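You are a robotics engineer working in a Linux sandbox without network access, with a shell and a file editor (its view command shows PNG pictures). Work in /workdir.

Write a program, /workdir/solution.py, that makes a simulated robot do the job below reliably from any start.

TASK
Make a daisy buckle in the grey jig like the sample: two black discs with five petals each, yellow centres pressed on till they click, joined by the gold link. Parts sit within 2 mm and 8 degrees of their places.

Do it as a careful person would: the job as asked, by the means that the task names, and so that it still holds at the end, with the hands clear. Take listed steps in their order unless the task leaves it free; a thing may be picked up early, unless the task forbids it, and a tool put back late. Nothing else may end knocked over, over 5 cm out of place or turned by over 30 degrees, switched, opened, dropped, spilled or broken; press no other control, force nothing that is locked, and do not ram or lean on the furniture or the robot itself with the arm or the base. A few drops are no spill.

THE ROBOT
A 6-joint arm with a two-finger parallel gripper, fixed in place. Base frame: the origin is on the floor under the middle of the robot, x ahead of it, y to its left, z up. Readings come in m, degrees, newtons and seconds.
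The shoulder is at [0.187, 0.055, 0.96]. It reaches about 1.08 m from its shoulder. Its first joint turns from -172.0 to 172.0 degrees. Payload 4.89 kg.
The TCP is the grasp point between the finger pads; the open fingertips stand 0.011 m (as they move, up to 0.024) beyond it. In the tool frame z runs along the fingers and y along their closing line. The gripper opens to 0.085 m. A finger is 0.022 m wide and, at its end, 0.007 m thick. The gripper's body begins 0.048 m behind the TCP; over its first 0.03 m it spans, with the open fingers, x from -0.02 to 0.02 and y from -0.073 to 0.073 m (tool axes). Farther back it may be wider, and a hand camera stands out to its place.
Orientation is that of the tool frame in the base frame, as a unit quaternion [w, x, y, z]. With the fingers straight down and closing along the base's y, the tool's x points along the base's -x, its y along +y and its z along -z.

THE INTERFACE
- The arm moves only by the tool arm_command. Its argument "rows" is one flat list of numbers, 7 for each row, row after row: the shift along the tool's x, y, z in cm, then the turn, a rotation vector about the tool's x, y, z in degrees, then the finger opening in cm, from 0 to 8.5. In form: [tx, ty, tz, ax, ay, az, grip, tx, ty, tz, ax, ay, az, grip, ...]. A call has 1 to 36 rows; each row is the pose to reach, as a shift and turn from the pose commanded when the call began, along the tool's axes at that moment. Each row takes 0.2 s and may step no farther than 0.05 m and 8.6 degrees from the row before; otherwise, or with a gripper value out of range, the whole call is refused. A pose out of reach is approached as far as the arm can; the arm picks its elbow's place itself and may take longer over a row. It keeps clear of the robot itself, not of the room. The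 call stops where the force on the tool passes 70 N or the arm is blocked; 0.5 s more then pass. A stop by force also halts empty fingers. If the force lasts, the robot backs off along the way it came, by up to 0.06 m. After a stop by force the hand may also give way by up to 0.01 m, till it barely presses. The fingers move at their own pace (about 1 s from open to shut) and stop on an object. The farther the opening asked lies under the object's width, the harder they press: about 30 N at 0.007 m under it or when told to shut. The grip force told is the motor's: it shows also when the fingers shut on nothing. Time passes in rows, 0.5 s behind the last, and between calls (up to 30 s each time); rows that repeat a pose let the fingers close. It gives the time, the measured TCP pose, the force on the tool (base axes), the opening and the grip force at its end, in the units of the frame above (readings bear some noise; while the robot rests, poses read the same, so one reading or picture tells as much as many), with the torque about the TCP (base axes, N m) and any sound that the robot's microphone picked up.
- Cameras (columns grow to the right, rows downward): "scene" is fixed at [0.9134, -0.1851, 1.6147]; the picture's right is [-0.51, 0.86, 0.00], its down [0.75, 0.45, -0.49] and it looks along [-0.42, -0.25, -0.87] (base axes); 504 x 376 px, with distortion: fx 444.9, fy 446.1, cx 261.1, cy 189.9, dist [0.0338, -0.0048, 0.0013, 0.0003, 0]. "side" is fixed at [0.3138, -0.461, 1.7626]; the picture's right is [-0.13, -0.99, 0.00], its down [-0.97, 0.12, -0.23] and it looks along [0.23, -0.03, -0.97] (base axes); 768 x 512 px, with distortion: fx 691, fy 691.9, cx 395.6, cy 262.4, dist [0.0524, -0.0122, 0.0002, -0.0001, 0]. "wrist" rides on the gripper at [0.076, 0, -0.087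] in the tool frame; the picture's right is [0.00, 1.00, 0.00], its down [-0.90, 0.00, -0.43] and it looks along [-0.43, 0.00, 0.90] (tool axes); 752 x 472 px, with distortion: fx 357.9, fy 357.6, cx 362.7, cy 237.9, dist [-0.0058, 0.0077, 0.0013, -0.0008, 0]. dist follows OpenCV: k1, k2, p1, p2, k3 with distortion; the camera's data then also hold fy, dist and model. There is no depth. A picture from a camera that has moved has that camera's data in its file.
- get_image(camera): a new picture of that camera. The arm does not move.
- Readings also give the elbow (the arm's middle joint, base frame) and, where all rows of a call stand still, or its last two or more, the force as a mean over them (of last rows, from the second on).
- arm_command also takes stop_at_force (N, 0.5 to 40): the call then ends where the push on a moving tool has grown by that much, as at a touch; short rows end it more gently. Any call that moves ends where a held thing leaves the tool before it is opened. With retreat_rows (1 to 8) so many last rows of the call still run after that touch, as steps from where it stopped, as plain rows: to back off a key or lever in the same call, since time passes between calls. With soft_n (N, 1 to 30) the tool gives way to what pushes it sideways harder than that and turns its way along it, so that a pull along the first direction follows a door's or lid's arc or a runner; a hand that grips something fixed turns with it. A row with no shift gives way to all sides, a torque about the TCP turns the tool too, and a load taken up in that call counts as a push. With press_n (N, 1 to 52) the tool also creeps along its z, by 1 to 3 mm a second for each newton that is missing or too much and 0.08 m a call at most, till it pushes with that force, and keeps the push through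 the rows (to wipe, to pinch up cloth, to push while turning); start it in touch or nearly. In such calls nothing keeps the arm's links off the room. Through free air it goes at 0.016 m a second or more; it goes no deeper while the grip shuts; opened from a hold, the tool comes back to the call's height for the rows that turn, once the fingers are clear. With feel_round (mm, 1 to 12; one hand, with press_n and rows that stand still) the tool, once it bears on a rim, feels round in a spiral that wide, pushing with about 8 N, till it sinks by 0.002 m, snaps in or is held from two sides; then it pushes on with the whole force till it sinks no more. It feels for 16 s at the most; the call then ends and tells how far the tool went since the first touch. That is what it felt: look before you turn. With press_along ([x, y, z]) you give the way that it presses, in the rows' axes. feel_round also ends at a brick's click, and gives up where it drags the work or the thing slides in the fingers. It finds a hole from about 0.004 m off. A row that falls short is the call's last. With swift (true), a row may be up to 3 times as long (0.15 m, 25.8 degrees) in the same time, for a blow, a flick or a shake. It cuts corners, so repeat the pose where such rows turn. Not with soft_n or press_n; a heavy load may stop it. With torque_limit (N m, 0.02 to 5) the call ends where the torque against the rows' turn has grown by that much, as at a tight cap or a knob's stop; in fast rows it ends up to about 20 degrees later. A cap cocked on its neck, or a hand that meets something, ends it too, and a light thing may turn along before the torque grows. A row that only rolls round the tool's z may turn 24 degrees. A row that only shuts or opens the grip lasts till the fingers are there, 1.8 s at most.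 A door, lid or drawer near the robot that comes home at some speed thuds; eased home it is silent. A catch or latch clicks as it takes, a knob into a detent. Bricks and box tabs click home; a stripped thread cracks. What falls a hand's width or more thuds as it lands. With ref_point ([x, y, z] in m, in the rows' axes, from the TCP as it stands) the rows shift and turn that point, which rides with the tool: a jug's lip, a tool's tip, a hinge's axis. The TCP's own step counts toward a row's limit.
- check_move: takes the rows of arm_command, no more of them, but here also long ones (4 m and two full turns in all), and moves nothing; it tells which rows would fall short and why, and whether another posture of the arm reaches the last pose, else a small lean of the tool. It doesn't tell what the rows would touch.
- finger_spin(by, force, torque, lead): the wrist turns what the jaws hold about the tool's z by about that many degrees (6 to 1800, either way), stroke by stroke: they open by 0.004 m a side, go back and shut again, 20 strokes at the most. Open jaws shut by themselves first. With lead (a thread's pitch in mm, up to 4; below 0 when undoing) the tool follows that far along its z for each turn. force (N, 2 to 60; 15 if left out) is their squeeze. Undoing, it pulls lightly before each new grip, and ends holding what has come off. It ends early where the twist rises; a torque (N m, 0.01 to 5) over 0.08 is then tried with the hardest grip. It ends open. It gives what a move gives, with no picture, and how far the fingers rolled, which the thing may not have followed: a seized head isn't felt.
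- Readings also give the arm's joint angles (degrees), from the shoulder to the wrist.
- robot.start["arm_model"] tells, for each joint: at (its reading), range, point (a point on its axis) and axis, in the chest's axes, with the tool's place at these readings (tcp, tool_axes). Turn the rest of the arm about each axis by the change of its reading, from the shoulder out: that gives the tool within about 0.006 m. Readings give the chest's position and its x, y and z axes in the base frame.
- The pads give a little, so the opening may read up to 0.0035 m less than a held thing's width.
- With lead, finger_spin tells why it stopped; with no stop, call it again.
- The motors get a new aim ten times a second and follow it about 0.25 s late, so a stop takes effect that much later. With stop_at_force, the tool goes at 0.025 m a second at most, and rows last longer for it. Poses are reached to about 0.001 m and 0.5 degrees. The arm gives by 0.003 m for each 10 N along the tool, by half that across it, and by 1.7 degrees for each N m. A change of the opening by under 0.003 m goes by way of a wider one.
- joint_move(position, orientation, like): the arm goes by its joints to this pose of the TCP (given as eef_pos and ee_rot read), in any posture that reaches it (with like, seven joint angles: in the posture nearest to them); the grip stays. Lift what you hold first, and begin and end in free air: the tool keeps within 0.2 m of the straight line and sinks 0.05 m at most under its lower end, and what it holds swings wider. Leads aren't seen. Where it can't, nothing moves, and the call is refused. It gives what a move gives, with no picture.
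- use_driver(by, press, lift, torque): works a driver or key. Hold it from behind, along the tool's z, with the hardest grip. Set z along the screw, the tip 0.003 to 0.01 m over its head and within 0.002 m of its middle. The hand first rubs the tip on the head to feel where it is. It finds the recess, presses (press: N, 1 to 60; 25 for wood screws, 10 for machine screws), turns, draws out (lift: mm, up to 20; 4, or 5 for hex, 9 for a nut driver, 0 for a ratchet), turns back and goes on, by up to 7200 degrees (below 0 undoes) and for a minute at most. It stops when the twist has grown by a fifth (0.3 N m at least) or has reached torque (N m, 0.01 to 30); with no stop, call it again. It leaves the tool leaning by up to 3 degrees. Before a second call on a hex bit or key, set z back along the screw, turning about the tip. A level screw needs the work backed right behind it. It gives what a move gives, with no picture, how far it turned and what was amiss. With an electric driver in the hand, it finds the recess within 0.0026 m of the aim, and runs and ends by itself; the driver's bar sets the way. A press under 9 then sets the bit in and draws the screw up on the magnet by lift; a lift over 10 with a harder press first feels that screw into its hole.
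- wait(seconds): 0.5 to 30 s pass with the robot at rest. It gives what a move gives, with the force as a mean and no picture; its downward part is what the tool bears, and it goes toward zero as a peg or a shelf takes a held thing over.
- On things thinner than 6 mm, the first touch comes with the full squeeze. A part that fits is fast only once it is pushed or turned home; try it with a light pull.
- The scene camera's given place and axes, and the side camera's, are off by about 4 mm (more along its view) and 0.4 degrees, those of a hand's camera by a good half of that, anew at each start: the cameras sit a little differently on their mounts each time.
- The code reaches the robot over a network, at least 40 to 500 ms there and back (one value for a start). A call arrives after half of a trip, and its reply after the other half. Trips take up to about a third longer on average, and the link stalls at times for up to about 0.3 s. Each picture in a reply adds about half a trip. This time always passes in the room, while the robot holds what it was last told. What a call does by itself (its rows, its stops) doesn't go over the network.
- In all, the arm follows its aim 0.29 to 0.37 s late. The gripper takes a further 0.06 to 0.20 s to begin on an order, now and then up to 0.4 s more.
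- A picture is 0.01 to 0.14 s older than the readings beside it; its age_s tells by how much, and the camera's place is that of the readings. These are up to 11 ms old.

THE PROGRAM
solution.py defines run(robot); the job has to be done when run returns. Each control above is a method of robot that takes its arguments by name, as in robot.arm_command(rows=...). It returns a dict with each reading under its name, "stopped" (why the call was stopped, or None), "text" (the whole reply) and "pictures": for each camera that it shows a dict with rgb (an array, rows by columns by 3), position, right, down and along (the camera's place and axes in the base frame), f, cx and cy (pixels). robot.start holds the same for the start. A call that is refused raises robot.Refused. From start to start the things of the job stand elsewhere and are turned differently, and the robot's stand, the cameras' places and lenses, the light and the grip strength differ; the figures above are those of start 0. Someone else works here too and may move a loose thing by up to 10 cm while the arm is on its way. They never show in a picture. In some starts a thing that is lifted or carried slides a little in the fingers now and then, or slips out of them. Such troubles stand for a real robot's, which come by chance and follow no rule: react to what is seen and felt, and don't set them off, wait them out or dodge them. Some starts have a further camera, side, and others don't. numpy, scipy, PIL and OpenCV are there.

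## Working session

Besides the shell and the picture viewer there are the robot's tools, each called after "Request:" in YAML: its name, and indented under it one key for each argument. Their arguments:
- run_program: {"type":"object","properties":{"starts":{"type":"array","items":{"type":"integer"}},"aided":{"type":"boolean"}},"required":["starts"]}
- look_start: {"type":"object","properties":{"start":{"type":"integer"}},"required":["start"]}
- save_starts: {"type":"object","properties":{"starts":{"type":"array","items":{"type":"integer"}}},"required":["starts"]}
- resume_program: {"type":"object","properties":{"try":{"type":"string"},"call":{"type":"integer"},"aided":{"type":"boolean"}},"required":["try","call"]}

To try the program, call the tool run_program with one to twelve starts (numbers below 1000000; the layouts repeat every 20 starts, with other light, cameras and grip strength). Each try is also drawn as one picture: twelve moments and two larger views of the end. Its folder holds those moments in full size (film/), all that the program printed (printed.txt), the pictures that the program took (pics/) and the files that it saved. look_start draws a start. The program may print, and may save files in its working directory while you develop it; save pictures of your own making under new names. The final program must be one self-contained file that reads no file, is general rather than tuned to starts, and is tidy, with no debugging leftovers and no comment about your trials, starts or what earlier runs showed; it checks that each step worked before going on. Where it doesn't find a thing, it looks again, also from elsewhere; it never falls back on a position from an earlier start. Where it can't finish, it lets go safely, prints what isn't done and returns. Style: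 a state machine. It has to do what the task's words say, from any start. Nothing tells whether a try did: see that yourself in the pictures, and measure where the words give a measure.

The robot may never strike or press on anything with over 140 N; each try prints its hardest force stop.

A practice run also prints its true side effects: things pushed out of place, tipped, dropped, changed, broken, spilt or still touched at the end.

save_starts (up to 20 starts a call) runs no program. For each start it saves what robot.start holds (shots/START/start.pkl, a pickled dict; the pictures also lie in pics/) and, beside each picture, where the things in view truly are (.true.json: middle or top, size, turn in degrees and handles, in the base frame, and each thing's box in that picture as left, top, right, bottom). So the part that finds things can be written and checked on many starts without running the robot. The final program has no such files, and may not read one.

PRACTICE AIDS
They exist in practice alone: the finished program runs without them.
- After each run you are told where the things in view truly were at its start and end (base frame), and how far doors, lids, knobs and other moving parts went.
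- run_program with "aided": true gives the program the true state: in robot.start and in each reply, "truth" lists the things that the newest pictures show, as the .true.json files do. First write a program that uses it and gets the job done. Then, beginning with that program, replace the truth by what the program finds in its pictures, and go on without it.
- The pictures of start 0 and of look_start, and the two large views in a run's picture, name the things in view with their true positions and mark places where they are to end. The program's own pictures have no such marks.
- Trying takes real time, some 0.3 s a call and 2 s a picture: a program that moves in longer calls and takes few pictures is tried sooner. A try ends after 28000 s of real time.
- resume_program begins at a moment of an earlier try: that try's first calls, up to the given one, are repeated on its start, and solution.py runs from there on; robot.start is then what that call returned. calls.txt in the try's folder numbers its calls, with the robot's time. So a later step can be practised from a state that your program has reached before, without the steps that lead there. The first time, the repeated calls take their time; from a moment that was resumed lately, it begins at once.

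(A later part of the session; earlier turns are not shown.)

View /workdir/v/s219.png

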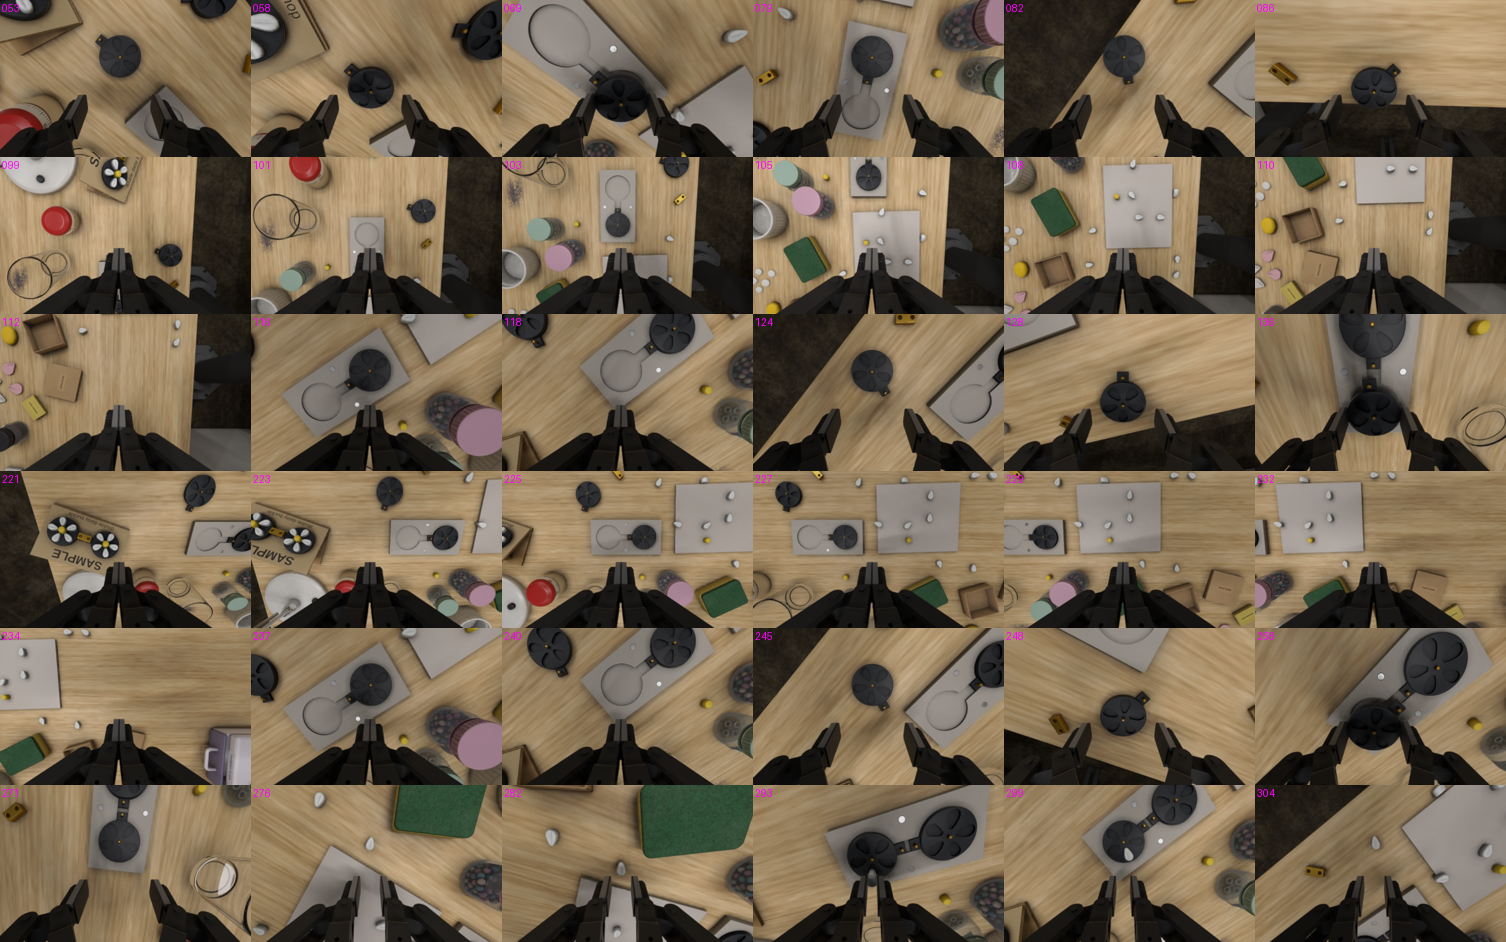

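Request:
run_program:
  starts: [224,225,226,227,228,229,230,231,233,234,247,249]

```text
start 224: the program ran to its end; ended at 626 s after 480 calls; force stops 0; side effects: none; picture: runs/026_start224/film.png
truly, at the start (base frame, m): black buckle disc middle [0.606, -0.522, 0.757], turned 159.0 degrees; white petal middle [0.651, -0.059, 0.755], turned -36.0 degrees; white petal middle [0.574, -0.145, 0.755], turned 48.0 degrees; white petal middle [0.651, -0.207, 0.761], turned -104.0 degrees; white petal middle [0.651, -0.286, 0.761], turned 48.0 degrees; white petal middle [0.695, -0.107, 0.761], turned 120.0 degrees; black buckle disc middle [0.717, -0.558, 0.757], turned -64.0 degrees; white petal middle [0.673, -0.164, 0.761], turned -77.0 degrees; white petal middle [0.689, -0.214, 0.761], turned 13.0 degrees; white petal middle [0.707, -0.269, 0.761], turned -56.0 degrees; white petal middle [0.755, -0.003, 0.755], turned 156.0 degrees; white petal middle [0.741, -0.166, 0.761], turned 4.0 degrees; gold link middle [0.658, -0.407, 0.754], turned -80.0 degrees; yellow daisy centre middle [0.797, -0.14, 0.756], turned 90.0 degrees; yellow daisy centre middle [0.798, -0.234, 0.756], turned 118.0 degrees
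truly, at the end (base frame, m): black buckle disc middle [0.735, -0.448, 0.765], turned 91.0 degrees; white petal middle [0.744, -0.38, 0.769], turned -55.0 degrees; white petal middle [0.735, -0.349, 0.769], turned 89.0 degrees; white petal middle [0.719, -0.361, 0.769], turned 162.0 degrees; white petal middle [0.751, -0.458, 0.769], turned -16.0 degrees; white petal middle [0.745, -0.439, 0.769], turned 55.0 degrees; black buckle disc middle [0.735, -0.372, 0.765], turned -90.0 degrees; white petal middle [0.718, -0.459, 0.769], turned -161.0 degrees; white petal middle [0.724, -0.38, 0.769], turned -126.0 degrees; white petal middle [0.735, -0.47, 0.769], turned -89.0 degrees; white petal middle [0.751, -0.361, 0.769], turned 17.0 degrees; white petal middle [0.724, -0.44, 0.769], turned 127.0 degrees; gold link middle [0.734, -0.409, 0.767], turned -91.0 degrees; yellow daisy centre middle [0.735, -0.453, 0.773], turned 75.0 degrees; yellow daisy centre middle [0.735, -0.366, 0.773], turned 117.0 degrees; dial middle [0.855, -0.595, 0.798], turned to 0.0 degrees (shut 0.0, open 355.0)
truly, parts that move: dial turns from 0 (shut) to 355 (open) degrees: 0 at the start, 0 to 0 on the way, 0 at the end
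Setback: the petal has gone from its place
The buckle is assembled.

start 225: the program ran to its end; ended at 815 s after 549 calls; force stops 0; side effects: none; picture: runs/026_start225/film.png
truly, at the start (base frame, m): black buckle disc middle [0.573, -0.549, 0.757], turned 36.0 degrees; white petal middle [0.597, -0.039, 0.755], turned -125.0 degrees; white petal middle [0.573, -0.134, 0.761], turned 31.0 degrees; white petal middle [0.568, -0.184, 0.761], turned 170.0 degrees; white petal middle [0.557, -0.272, 0.761], turned -108.0 degrees; white petal middle [0.679, -0.026, 0.755], turned -1.0 degrees; black buckle disc middle [0.681, -0.575, 0.757], turned -74.0 degrees; white petal middle [0.612, -0.17, 0.761], turned 151.0 degrees; white petal middle [0.653, -0.214, 0.761], turned 100.0 degrees; white petal middle [0.617, -0.292, 0.755], turned -30.0 degrees; white petal middle [0.775, -0.073, 0.755], turned -12.0 degrees; white petal middle [0.742, -0.104, 0.755], turned 93.0 degrees; gold link middle [0.605, -0.455, 0.754], turned -156.0 degrees; yellow daisy centre middle [0.745, -0.197, 0.756], turned 137.0 degrees; yellow daisy centre middle [0.704, -0.236, 0.762], turned 147.0 degrees; sample easel middle [0.674, -0.735, 0.787], turned -111.0 degrees
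truly, at the end (base frame, m): black buckle disc middle [0.684, -0.373, 0.765], turned -90.0 degrees; white petal middle [0.701, -0.459, 0.769], turned -17.0 degrees; white petal middle [0.668, -0.459, 0.769], turned -162.0 degrees; white petal middle [0.668, -0.362, 0.769], turned 162.0 degrees; white petal middle [0.674, -0.381, 0.769], turned -126.0 degrees; white petal middle [0.694, -0.381, 0.769], turned -53.0 degrees; black buckle disc middle [0.684, -0.448, 0.765], turned 90.0 degrees; white petal middle [0.674, -0.439, 0.769], turned 125.0 degrees; white petal middle [0.684, -0.471, 0.769], turned -90.0 degrees; white petal middle [0.694, -0.44, 0.769], turned 55.0 degrees; white petal middle [0.7, -0.362, 0.769], turned 18.0 degrees; white petal middle [0.684, -0.35, 0.769], turned 90.0 degrees; gold link middle [0.684, -0.411, 0.767], turned -90.0 degrees; yellow daisy centre middle [0.684, -0.367, 0.773], turned 137.0 degrees; yellow daisy centre middle [0.684, -0.453, 0.773], turned 135.0 degrees; rinse glass middle [0.838, -0.49, 0.796], turned 90.0 degrees
truly, parts that move: dial turns from 0 (shut) to 355 (open) degrees: 0 at the start, 0 to 0 on the way, 0 at the end
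Setback: the petal has slid in the fingers
The buckle is assembled.

start 226: the program ran to its end; ended at 667 s after 469 calls; force stops 0; side effects: none; picture: runs/026_start226/film.png
truly, at the start (base frame, m): black buckle disc middle [0.459, -0.406, 0.757], turned 28.0 degrees; white petal middle [0.459, 0.001, 0.755], turned -79.0 degrees; white petal middle [0.413, -0.097, 0.755], turned 51.0 degrees; white petal middle [0.482, -0.258, 0.755], turned -100.0 degrees; white petal middle [0.486, -0.171, 0.761], turned 46.0 degrees; white petal middle [0.56, -0.054, 0.761], turned 3.0 degrees; black buckle disc middle [0.519, -0.514, 0.757], turned -81.0 degrees; white petal middle [0.528, -0.077, 0.761], turned -78.0 degrees; white petal middle [0.569, -0.161, 0.761], turned 113.0 degrees; white petal middle [0.564, -0.219, 0.761], turned 140.0 degrees; white petal middle [0.595, -0.022, 0.759], turned 87.0 degrees; white petal middle [0.595, -0.082, 0.761], turned -37.0 degrees; gold link middle [0.434, -0.303, 0.754], turned 46.0 degrees; yellow daisy centre middle [0.653, -0.161, 0.756], turned -113.0 degrees; yellow daisy centre middle [0.62, -0.264, 0.756], turned 109.0 degrees; petal tile middle [0.556, -0.126, 0.753], turned -93.0 degrees
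truly, at the end (base frame, m): black buckle disc middle [0.584, -0.398, 0.765], turned 90.0 degrees; white petal middle [0.601, -0.312, 0.769], turned 17.0 degrees; white petal middle [0.594, -0.39, 0.769], turned 54.0 degrees; white petal middle [0.601, -0.409, 0.769], turned -18.0 degrees; white petal middle [0.574, -0.389, 0.769], turned 126.0 degrees; white petal middle [0.585, -0.42, 0.769], turned -90.0 degrees; black buckle disc middle [0.585, -0.323, 0.765], turned -90.0 degrees; white petal middle [0.595, -0.331, 0.769], turned -55.0 degrees; white petal middle [0.569, -0.312, 0.769], turned 163.0 degrees; white petal middle [0.568, -0.408, 0.769], turned -162.0 degrees; white petal middle [0.584, -0.301, 0.769], turned 89.0 degrees; white petal middle [0.575, -0.332, 0.769], turned -125.0 degrees; gold link middle [0.586, -0.36, 0.767], turned 88.0 degrees; yellow daisy centre middle [0.585, -0.318, 0.773], turned -128.0 degrees; yellow daisy centre middle [0.584, -0.403, 0.773], turned 76.0 degrees; rinse glass middle [0.738, -0.44, 0.796], turned 90.0 degrees
truly, parts that move: dial turns from 0 (shut) to 355 (open) degrees: 0 at the start, 0 to 0 on the way, 0 at the end
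The buckle is assembled.

start 227: the program ran to its end; ended at 845 s after 496 calls; force stops 0; side effects: none; picture: runs/026_start227/film.png
truly, at the start (base frame, m): black buckle disc middle [0.611, -0.7, 0.757], turned 45.0 degrees; white petal middle [0.582, -0.223, 0.755], turned 25.0 degrees; white petal middle [0.646, -0.278, 0.761], turned -3.0 degrees; white petal middle [0.582, -0.348, 0.755], turned -166.0 degrees; white petal middle [0.59, -0.528, 0.755], turned -22.0 degrees; white petal middle [0.715, -0.237, 0.761], turned -45.0 degrees; black buckle disc middle [0.723, -0.721, 0.757], turned -71.0 degrees; white petal middle [0.698, -0.274, 0.761], turned 7.0 degrees; white petal middle [0.713, -0.312, 0.761], turned 116.0 degrees; white petal middle [0.643, -0.459, 0.755], turned -72.0 degrees; white petal middle [0.746, -0.222, 0.761], turned 3.0 degrees; white petal middle [0.749, -0.27, 0.761], turned 8.0 degrees; gold link middle [0.573, -0.565, 0.754], turned -165.0 degrees; yellow daisy centre middle [0.785, -0.338, 0.762], turned 178.0 degrees; yellow daisy centre middle [0.786, -0.385, 0.762], turned -72.0 degrees
truly, at the end (base frame, m): black buckle disc middle [0.735, -0.523, 0.765], turned -89.0 degrees; white petal middle [0.718, -0.608, 0.769], turned -161.0 degrees; white petal middle [0.725, -0.531, 0.769], turned -126.0 degrees; white petal middle [0.751, -0.512, 0.769], turned 17.0 degrees; white petal middle [0.735, -0.5, 0.769], turned 89.0 degrees; white petal middle [0.724, -0.589, 0.769], turned 126.0 degrees; black buckle disc middle [0.735, -0.597, 0.765], turned 90.0 degrees; white petal middle [0.744, -0.589, 0.769], turned 55.0 degrees; white petal middle [0.719, -0.512, 0.769], turned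 164.0 degrees; white petal middle [0.745, -0.532, 0.769], turned -54.0 degrees; white petal middle [0.751, -0.608, 0.769], turned -17.0 degrees; white petal middle [0.734, -0.619, 0.769], turned -89.0 degrees; gold link middle [0.735, -0.56, 0.767], turned -93.0 degrees; yellow daisy centre middle [0.735, -0.517, 0.773], turned 164.0 degrees; yellow daisy centre middle [0.735, -0.602, 0.773], turned -56.0 degrees; dial middle [0.855, -0.745, 0.798], turned to 0.0 degrees (shut 0.0, open 355.0)
truly, parts that move: dial turns from 0 (shut) to 355 (open) degrees: 0 at the start, 0 to 0 on the way, 0 at the end
Setback: the petal has slid in the fingers
Setback: the petal has slid in the fingers
The buckle is assembled.

start 228: the program ran to its end; ended at 772 s after 536 calls; force stops 0; side effects: none; picture: runs/026_start228/film.png
truly, at the start (base frame, m): black buckle disc middle [0.521, -0.691, 0.757], turned -67.0 degrees; white petal middle [0.625, -0.121, 0.755], turned 0.0 degrees; white petal middle [0.482, -0.276, 0.755], turned 150.0 degrees; white petal middle [0.532, -0.365, 0.761], turned 10.0 degrees; white petal middle [0.459, -0.368, 0.755], turned -119.0 degrees; white petal middle [0.535, -0.211, 0.755], turned 142.0 degrees; black buckle disc middle [0.618, -0.718, 0.757], turned -77.0 degrees; white petal middle [0.584, -0.317, 0.761], turned 2.0 degrees; white petal middle [0.569, -0.368, 0.761], turned 113.0 degrees; white petal middle [0.584, -0.413, 0.761], turned 11.0 degrees; white petal middle [0.604, -0.162, 0.755], turned -50.0 degrees; white petal middle [0.626, -0.309, 0.761], turned -166.0 degrees; gold link middle [0.522, -0.563, 0.754], turned -12.0 degrees; yellow daisy centre middle [0.607, -0.364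, 0.762], turned 60.0 degrees; yellow daisy centre middle [0.634, -0.461, 0.756], turned 77.0 degrees; gift box lid middle [0.765, -0.075, 0.756], turned 76.0 degrees
truly, at the end (base frame, m): black buckle disc middle [0.635, -0.597, 0.765], turned 89.0 degrees; white petal middle [0.651, -0.608, 0.769], turned -18.0 degrees; white petal middle [0.645, -0.531, 0.769], turned -54.0 degrees; white petal middle [0.619, -0.608, 0.769], turned -163.0 degrees; white petal middle [0.635, -0.62, 0.769], turned -92.0 degrees; white petal middle [0.619, -0.512, 0.769], turned 163.0 degrees; black buckle disc middle [0.636, -0.523, 0.765], turned -89.0 degrees; white petal middle [0.625, -0.531, 0.769], turned -124.0 degrees; white petal middle [0.645, -0.589, 0.769], turned 52.0 degrees; white petal middle [0.626, -0.589, 0.769], turned 125.0 degrees; white petal middle [0.651, -0.512, 0.769], turned 17.0 degrees; white petal middle [0.635, -0.5, 0.769], turned 91.0 degrees; gold link middle [0.636, -0.56, 0.767], turned -89.0 degrees; yellow daisy centre middle [0.636, -0.517, 0.773], turned 56.0 degrees; yellow daisy centre middle [0.635, -0.603, 0.773], turned 95.0 degrees; dial middle [0.755, -0.745, 0.798], turned to 0.0 degrees (shut 0.0, open 355.0)
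truly, parts that move: dial turns from 0 (shut) to 355 (open) degrees: 0 at the start, 0 to 0 on the way, 0 at the end
The buckle is assembled.

start 229: the program ran to its end; ended at 2291 s after 1230 calls; force stops 0; side effects: none; picture: runs/026_start229/film.png
truly, at the start (base frame, m): black buckle disc middle [0.625, -0.725, 0.757], turned 125.0 degrees; white petal middle [0.672, -0.235, 0.759], turned 33.0 degrees; white petal middle [0.594, -0.435, 0.755], turned 136.0 degrees; white petal middle [0.566, -0.392, 0.755], turned -110.0 degrees; white petal middle [0.602, -0.563, 0.755], turned 64.0 degrees; white petal middle [0.689, -0.268, 0.761], turned 7.0 degrees; black buckle disc middle [0.733, -0.717, 0.757], turned -58.0 degrees; white petal middle [0.689, -0.316, 0.761], turned 2.0 degrees; white petal middle [0.718, -0.353, 0.761], turned -159.0 degrees; white petal middle [0.663, -0.477, 0.755], turned 0.0 degrees; white petal middle [0.797, -0.298, 0.755], turned -153.0 degrees; white petal middle [0.741, -0.316, 0.761], turned 4.0 degrees; gold link middle [0.648, -0.571, 0.754], turned 144.0 degrees; yellow daisy centre middle [0.803, -0.362, 0.756], turned 46.0 degrees; yellow daisy centre middle [0.827, -0.546, 0.756], turned 112.0 degrees; petal tile middle [0.69, -0.34, 0.753], turned -88.0 degrees
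truly, at the end (base frame, m): black buckle disc middle [0.735, -0.598, 0.765], turned 90.0 degrees; white petal middle [0.718, -0.512, 0.769], turned 164.0 degrees; white petal middle [0.725, -0.589, 0.769], turned 125.0 degrees; white petal middle [0.724, -0.532, 0.769], turned -124.0 degrees; white petal middle [0.744, -0.531, 0.769], turned -54.0 degrees; white petal middle [0.735, -0.621, 0.769], turned -94.0 degrees; black buckle disc middle [0.735, -0.523, 0.765], turned -90.0 degrees; white petal middle [0.745, -0.59, 0.769], turned 55.0 degrees; white petal middle [0.735, -0.501, 0.769], turned 90.0 degrees; white petal middle [0.75, -0.513, 0.769], turned 18.0 degrees; white petal middle [0.751, -0.609, 0.769], turned -18.0 degrees; white petal middle [0.719, -0.608, 0.769], turned -162.0 degrees; gold link middle [0.735, -0.561, 0.767], turned 90.0 degrees; yellow daisy centre middle [0.734, -0.518, 0.773], turned 45.0 degrees; yellow daisy centre middle [0.735, -0.603, 0.773], turned -169.0 degrees; dial middle [0.855, -0.745, 0.798], turned to 0.0 degrees (shut 0.0, open 355.0)
truly, parts that move: dial turns from 0 (shut) to 355 (open) degrees: 0 at the start, 0 to 0 on the way, 0 at the end
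Setback: the fingers did not get hold of the petal
Setback: the petal has gone from its place
Setback: the petal has slid in the fingers
Setback: the hand came down on something
Setback: the hand came down on something
Setback: the hand came down on something
Setback: the hand came down on something
Setback: the hand came down on something
Setback: the hand came down on something
Setback: the hand came down on something
Setback: the hand came down on something
Setback: the hand came down on something
Setback: the hand came down on something
Setback: the hand came down on something
Setback: the hand came down on something
Setback: the hand came down on something
Setback: the hand came down on something
Setback: the hand came down on something
Setback: the hand came down on something
Setback: the hand came down on something
Setback: the hand came down on something
Setback: the hand came down on something
Setback: the hand came down on something
Setback: the hand came down on something
Setback: the hand came down on something
Setback: the fingers did not get hold of the petal
Setback: the hand came down on something
Setback: the fingers did not get hold of the petal
The buckle is assembled.

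start 230: the program ran to its end; ended at 669 s after 506 calls; force stops 0; side effects: none; picture: runs/026_start230/film.png
truly, at the start (base frame, m): black buckle disc middle [0.528, -0.607, 0.757], turned 13.0 degrees; white petal middle [0.549, -0.187, 0.761], turned -134.0 degrees; white petal middle [0.479, -0.207, 0.755], turned -133.0 degrees; white petal middle [0.499, -0.248, 0.755], turned 33.0 degrees; white petal middle [0.509, -0.453, 0.755], turned 71.0 degrees; white petal middle [0.589, -0.168, 0.761], turned 7.0 degrees; black buckle disc middle [0.636, -0.615, 0.757], turned -74.0 degrees; white petal middle [0.589, -0.216, 0.761], turned 2.0 degrees; white petal middle [0.583, -0.269, 0.761], turned 123.0 degrees; white petal middle [0.574, -0.318, 0.761], turned -84.0 degrees; white petal middle [0.662, -0.144, 0.761], turned 171.0 degrees; white petal middle [0.628, -0.205, 0.761], turned 105.0 degrees; gold link middle [0.455, -0.552, 0.754], turned 157.0 degrees; yellow daisy centre middle [0.642, -0.264, 0.762], turned 90.0 degrees; yellow daisy centre middle [0.545, -0.463, 0.756], turned 112.0 degrees; gift box lid middle [0.765, 0.025, 0.756], turned 76.0 degrees
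truly, at the end (base frame, m): black buckle disc middle [0.635, -0.422, 0.765], turned -90.0 degrees; white petal middle [0.625, -0.43, 0.769], turned -125.0 degrees; white petal middle [0.651, -0.508, 0.769], turned -18.0 degrees; white petal middle [0.644, -0.489, 0.769], turned 55.0 degrees; white petal middle [0.645, -0.431, 0.769], turned -54.0 degrees; white petal middle [0.634, -0.4, 0.769], turned 91.0 degrees; black buckle disc middle [0.634, -0.497, 0.765], turned 90.0 degrees; white petal middle [0.624, -0.489, 0.769], turned 127.0 degrees; white petal middle [0.618, -0.411, 0.769], turned 163.0 degrees; white petal middle [0.635, -0.52, 0.769], turned -89.0 degrees; white petal middle [0.651, -0.411, 0.769], turned 18.0 degrees; white petal middle [0.618, -0.508, 0.769], turned -161.0 degrees; gold link middle [0.635, -0.461, 0.767], turned 88.0 degrees; yellow daisy centre middle [0.635, -0.417, 0.773], turned 76.0 degrees; yellow daisy centre middle [0.634, -0.503, 0.773], turned 127.0 degrees; rinse glass middle [0.788, -0.54, 0.796], turned 90.0 degrees
truly, parts that move: dial turns from 0 (shut) to 355 (open) degrees: 0 at the start, 0 to 0 on the way, 0 at the end
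The buckle is assembled.

start 231: the program ran to its end; ended at 946 s after 719 calls; force stops 0; side effects: none; picture: runs/026_start231/film.png
truly, at the start (base frame, m): black buckle disc middle [0.552, -0.623, 0.757], turned 92.0 degrees; white petal middle [0.477, -0.217, 0.755], turned -47.0 degrees; white petal middle [0.567, -0.197, 0.761], turned 49.0 degrees; white petal middle [0.542, -0.245, 0.761], turned -57.0 degrees; white petal middle [0.514, -0.32, 0.759], turned 16.0 degrees; white petal middle [0.529, -0.059, 0.755], turned 150.0 degrees; black buckle disc middle [0.637, -0.63, 0.757], turned -70.0 degrees; white petal middle [0.6, -0.22, 0.761], turned 1.0 degrees; white petal middle [0.599, -0.268, 0.761], turned 12.0 degrees; white petal middle [0.598, -0.316, 0.761], turned 10.0 degrees; white petal middle [0.691, -0.212, 0.755], turned -91.0 degrees; white petal middle [0.652, -0.22, 0.761], turned 3.0 degrees; gold link middle [0.515, -0.426, 0.754], turned -22.0 degrees; yellow daisy centre middle [0.652, -0.298, 0.762], turned 146.0 degrees; yellow daisy centre middle [0.684, -0.352, 0.756], turned 6.0 degrees; petal tile middle [0.601, -0.244, 0.753], turned -89.0 degrees
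truly, at the end (base frame, m): black buckle disc middle [0.635, -0.422, 0.765], turned -90.0 degrees; white petal middle [0.652, -0.508, 0.769], turned -18.0 degrees; white petal middle [0.65, -0.411, 0.769], turned 18.0 degrees; white petal middle [0.644, -0.43, 0.769], turned -53.0 degrees; white petal middle [0.636, -0.52, 0.769], turned -89.0 degrees; white petal middle [0.618, -0.412, 0.769], turned 159.0 degrees; black buckle disc middle [0.636, -0.498, 0.765], turned 91.0 degrees; white petal middle [0.634, -0.4, 0.769], turned 92.0 degrees; white petal middle [0.625, -0.489, 0.769], turned 128.0 degrees; white petal middle [0.625, -0.431, 0.769], turned -124.0 degrees; white petal middle [0.62, -0.508, 0.769], turned -161.0 degrees; white petal middle [0.645, -0.489, 0.769], turned 55.0 degrees; gold link middle [0.635, -0.46, 0.767], turned -90.0 degrees; yellow daisy centre middle [0.636, -0.503, 0.773], turned 147.0 degrees; yellow daisy centre middle [0.635, -0.417, 0.773], turned -172.0 degrees; rinse glass middle [0.788, -0.54, 0.796], turned 90.0 degrees
truly, parts that move: dial turns from 0 (shut) to 355 (open) degrees: 0 at the start, 0 to 0 on the way, 0 at the end
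Setback: the petal does not go into its place
Setback: the petal has slid in the fingers
Setback: the petal has slid in the fingers
Setback: the petal has slid in the fingers
The buckle is assembled.

start 233: the program ran to its end; ended at 1382 s after 788 calls; force stops 0; side effects: none; picture: runs/026_start233/film.png
truly, at the start (base frame, m): black buckle disc middle [0.602, -0.569, 0.757], turned 95.0 degrees; white petal middle [0.535, -0.106, 0.755], turned -106.0 degrees; white petal middle [0.587, -0.166, 0.761], turned -7.0 degrees; white petal middle [0.587, -0.214, 0.761], turned 10.0 degrees; white petal middle [0.579, -0.338, 0.755], turned 115.0 degrees; white petal middle [0.667, -0.021, 0.755], turned 77.0 degrees; black buckle disc middle [0.687, -0.58, 0.757], turned -70.0 degrees; white petal middle [0.626, -0.138, 0.761], turned 122.0 degrees; white petal middle [0.639, -0.214, 0.761], turned 13.0 degrees; white petal middle [0.639, -0.262, 0.761], turned 11.0 degrees; white petal middle [0.702, -0.076, 0.755], turned -170.0 degrees; white petal middle [0.754, -0.153, 0.755], turned -4.0 degrees; gold link middle [0.583, -0.393, 0.754], turned 79.0 degrees; yellow daisy centre middle [0.692, -0.214, 0.762], turned 90.0 degrees; yellow daisy centre middle [0.658, -0.3, 0.756], turned 48.0 degrees
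truly, at the end (base frame, m): black buckle disc middle [0.685, -0.447, 0.765], turned 90.0 degrees; white petal middle [0.701, -0.362, 0.769], turned 18.0 degrees; white petal middle [0.675, -0.381, 0.769], turned -126.0 degrees; white petal middle [0.675, -0.439, 0.769], turned 126.0 degrees; white petal middle [0.669, -0.458, 0.769], turned -160.0 degrees; white petal middle [0.695, -0.439, 0.769], turned 54.0 degrees; black buckle disc middle [0.685, -0.373, 0.765], turned -90.0 degrees; white petal middle [0.668, -0.362, 0.769], turned 161.0 degrees; white petal middle [0.685, -0.47, 0.769], turned -86.0 degrees; white petal middle [0.685, -0.35, 0.769], turned 89.0 degrees; white petal middle [0.695, -0.381, 0.769], turned -54.0 degrees; white petal middle [0.701, -0.458, 0.769], turned -18.0 degrees; gold link middle [0.684, -0.409, 0.767], turned 90.0 degrees; yellow daisy centre middle [0.685, -0.453, 0.773], turned 61.0 degrees; yellow daisy centre middle [0.685, -0.367, 0.773], turned -115.0 degrees; rinse glass middle [0.838, -0.49, 0.796], turned 90.0 degrees
truly, parts that move: dial turns from 0 (shut) to 355 (open) degrees: 0 at the start, 0 to 0 on the way, 0 at the end
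Setback: a move was stopped: the held thing left the tool; the commanded pose is now the measured one
Setback: the petal has slid in the fingers
Setback: the petal has slid in the fingers
Setback: the petal has slid in the fingers
The buckle is assembled.

start 234: the program ran to its end; ended at 873 s after 530 calls; force stops 0; side effects: none; picture: runs/026_start234/film.png
truly, at the start (base frame, m): black buckle disc middle [0.633, -0.523, 0.757], turned -91.0 degrees; white petal middle [0.657, -0.029, 0.755], turned -51.0 degrees; white petal middle [0.569, -0.143, 0.755], turned 140.0 degrees; white petal middle [0.592, -0.306, 0.755], turned 177.0 degrees; white petal middle [0.597, -0.28, 0.755], turned 98.0 degrees; white petal middle [0.714, -0.112, 0.761], turned 121.0 degrees; black buckle disc middle [0.737, -0.585, 0.757], turned -83.0 degrees; white petal middle [0.689, -0.166, 0.761], turned 2.0 degrees; white petal middle [0.674, -0.243, 0.761], turned -57.0 degrees; white petal middle [0.711, -0.296, 0.758], turned 52.0 degrees; white petal middle [0.718, -0.023, 0.755], turned -71.0 degrees; white petal middle [0.764, -0.165, 0.761], turned 90.0 degrees; gold link middle [0.585, -0.407, 0.754], turned 105.0 degrees; yellow daisy centre middle [0.751, -0.208, 0.762], turned 144.0 degrees; yellow daisy centre middle [0.766, -0.263, 0.762], turned -172.0 degrees
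truly, at the end (base frame, m): black buckle disc middle [0.735, -0.372, 0.765], turned -91.0 degrees; white petal middle [0.751, -0.361, 0.769], turned 17.0 degrees; white petal middle [0.735, -0.349, 0.769], turned 90.0 degrees; white petal middle [0.744, -0.38, 0.769], turned -55.0 degrees; white petal middle [0.744, -0.439, 0.769], turned 54.0 degrees; white petal middle [0.725, -0.439, 0.769], turned 126.0 degrees; black buckle disc middle [0.735, -0.447, 0.765], turned 90.0 degrees; white petal middle [0.718, -0.458, 0.769], turned -161.0 degrees; white petal middle [0.725, -0.38, 0.769], turned -128.0 degrees; white petal middle [0.735, -0.47, 0.769], turned -90.0 degrees; white petal middle [0.751, -0.457, 0.769], turned -18.0 degrees; white petal middle [0.719, -0.361, 0.769], turned 160.0 degrees; gold link middle [0.734, -0.409, 0.767], turned 91.0 degrees; yellow daisy centre middle [0.735, -0.366, 0.773], turned 158.0 degrees; yellow daisy centre middle [0.735, -0.453, 0.773], turned -172.0 degrees; dial middle [0.855, -0.595, 0.798], turned to 0.0 degrees (shut 0.0, open 355.0)
truly, parts that move: dial turns from 0 (shut) to 355 (open) degrees: 0 at the start, 0 to 0 on the way, 0 at the end
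The buckle is assembled.

start 247: the program ran to its end; ended at 885 s after 554 calls; force stops 0; side effects: none; picture: runs/026_start247/film.png
truly, at the start (base frame, m): black buckle disc middle [0.611, -0.7, 0.757], turned 45.0 degrees; white petal middle [0.582, -0.223, 0.755], turned 25.0 degrees; white petal middle [0.646, -0.278, 0.761], turned -3.0 degrees; white petal middle [0.582, -0.348, 0.755], turned -166.0 degrees; white petal middle [0.59, -0.528, 0.755], turned -22.0 degrees; white petal middle [0.715, -0.237, 0.761], turned -45.0 degrees; black buckle disc middle [0.723, -0.721, 0.757], turned -71.0 degrees; white petal middle [0.698, -0.274, 0.761], turned 7.0 degrees; white petal middle [0.713, -0.312, 0.761], turned 116.0 degrees; white petal middle [0.643, -0.459, 0.755], turned -72.0 degrees; white petal middle [0.746, -0.222, 0.761], turned 3.0 degrees; white petal middle [0.749, -0.27, 0.761], turned 8.0 degrees; gold link middle [0.573, -0.565, 0.754], turned -165.0 degrees; yellow daisy centre middle [0.785, -0.338, 0.762], turned 178.0 degrees; yellow daisy centre middle [0.786, -0.385, 0.762], turned -72.0 degrees
truly, at the end (base frame, m): black buckle disc middle [0.735, -0.597, 0.765], turned 90.0 degrees; white petal middle [0.735, -0.499, 0.769], turned 90.0 degrees; white petal middle [0.719, -0.511, 0.769], turned 163.0 degrees; white petal middle [0.744, -0.589, 0.769], turned 54.0 degrees; white petal middle [0.751, -0.511, 0.769], turned 17.0 degrees; white petal middle [0.735, -0.619, 0.769], turned -89.0 degrees; black buckle disc middle [0.735, -0.522, 0.765], turned -90.0 degrees; white petal middle [0.751, -0.608, 0.769], turned -17.0 degrees; white petal middle [0.718, -0.608, 0.769], turned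 -161.0 degrees; white petal middle [0.745, -0.53, 0.769], turned -53.0 degrees; white petal middle [0.725, -0.589, 0.769], turned 127.0 degrees; white petal middle [0.725, -0.531, 0.769], turned -126.0 degrees; gold link middle [0.735, -0.56, 0.767], turned -92.0 degrees; yellow daisy centre middle [0.735, -0.603, 0.773], turned 165.0 degrees; yellow daisy centre middle [0.735, -0.517, 0.773], turned -53.0 degrees; dial middle [0.855, -0.745, 0.798], turned to 0.0 degrees (shut 0.0, open 355.0)
truly, parts that move: dial turns from 0 (shut) to 355 (open) degrees: 0 at the start, 0 to 0 on the way, 0 at the end
Setback: the disc sits askew in the fingers
Setback: the petal has slid in the fingers
Setback: the petal has slid in the fingers
Setback: the petal has slid in the fingers
Setback: the petal has slid in the fingers
The buckle is assembled.

start 249: the program ran to its end; ended at 693 s after 448 calls; force stops 0; side effects: none; picture: runs/026_start249/film.png
truly, at the start (base frame, m): black buckle disc middle [0.625, -0.724, 0.757], turned 125.0 degrees; white petal middle [0.672, -0.235, 0.759], turned 33.0 degrees; white petal middle [0.595, -0.435, 0.755], turned 136.0 degrees; white petal middle [0.566, -0.392, 0.755], turned -110.0 degrees; white petal middle [0.602, -0.563, 0.755], turned 64.0 degrees; white petal middle [0.689, -0.268, 0.761], turned 7.0 degrees; black buckle disc middle [0.733, -0.717, 0.757], turned -58.0 degrees; white petal middle [0.689, -0.316, 0.761], turned 2.0 degrees; white petal middle [0.718, -0.352, 0.761], turned -159.0 degrees; white petal middle [0.663, -0.477, 0.755], turned 0.0 degrees; white petal middle [0.797, -0.297, 0.755], turned -153.0 degrees; white petal middle [0.741, -0.316, 0.761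], turned 4.0 degrees; gold link middle [0.648, -0.571, 0.754], turned 144.0 degrees; yellow daisy centre middle [0.803, -0.362, 0.756], turned 46.0 degrees; yellow daisy centre middle [0.827, -0.545, 0.756], turned 112.0 degrees; petal tile middle [0.69, -0.34, 0.753], turned -88.0 degrees
truly, at the end (base frame, m): black buckle disc middle [0.736, -0.597, 0.765], turned 90.0 degrees; white petal middle [0.746, -0.589, 0.769], turned 53.0 degrees; white petal middle [0.718, -0.512, 0.769], turned 164.0 degrees; white petal middle [0.745, -0.53, 0.769], turned -52.0 degrees; white petal middle [0.734, -0.499, 0.769], turned 92.0 degrees; white petal middle [0.725, -0.53, 0.769], turned -124.0 degrees; black buckle disc middle [0.735, -0.522, 0.765], turned -89.0 degrees; white petal middle [0.726, -0.589, 0.769], turned 126.0 degrees; white petal middle [0.719, -0.608, 0.769], turned -161.0 degrees; white petal middle [0.75, -0.511, 0.769], turned 19.0 degrees; white petal middle [0.752, -0.608, 0.769], turned -17.0 degrees; white petal middle [0.736, -0.62, 0.769], turned -90.0 degrees; gold link middle [0.735, -0.559, 0.767], turned 93.0 degrees; yellow daisy centre middle [0.736, -0.603, 0.773], turned 28.0 degrees; yellow daisy centre middle [0.735, -0.516, 0.773], turned 160.0 degrees; dial middle [0.855, -0.745, 0.798], turned to 0.0 degrees (shut 0.0, open 355.0)
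truly, parts that move: dial turns from 0 (shut) to 355 (open) degrees: 0 at the start, 0 to 0 on the way, 0 at the end
The buckle is assembled.
```

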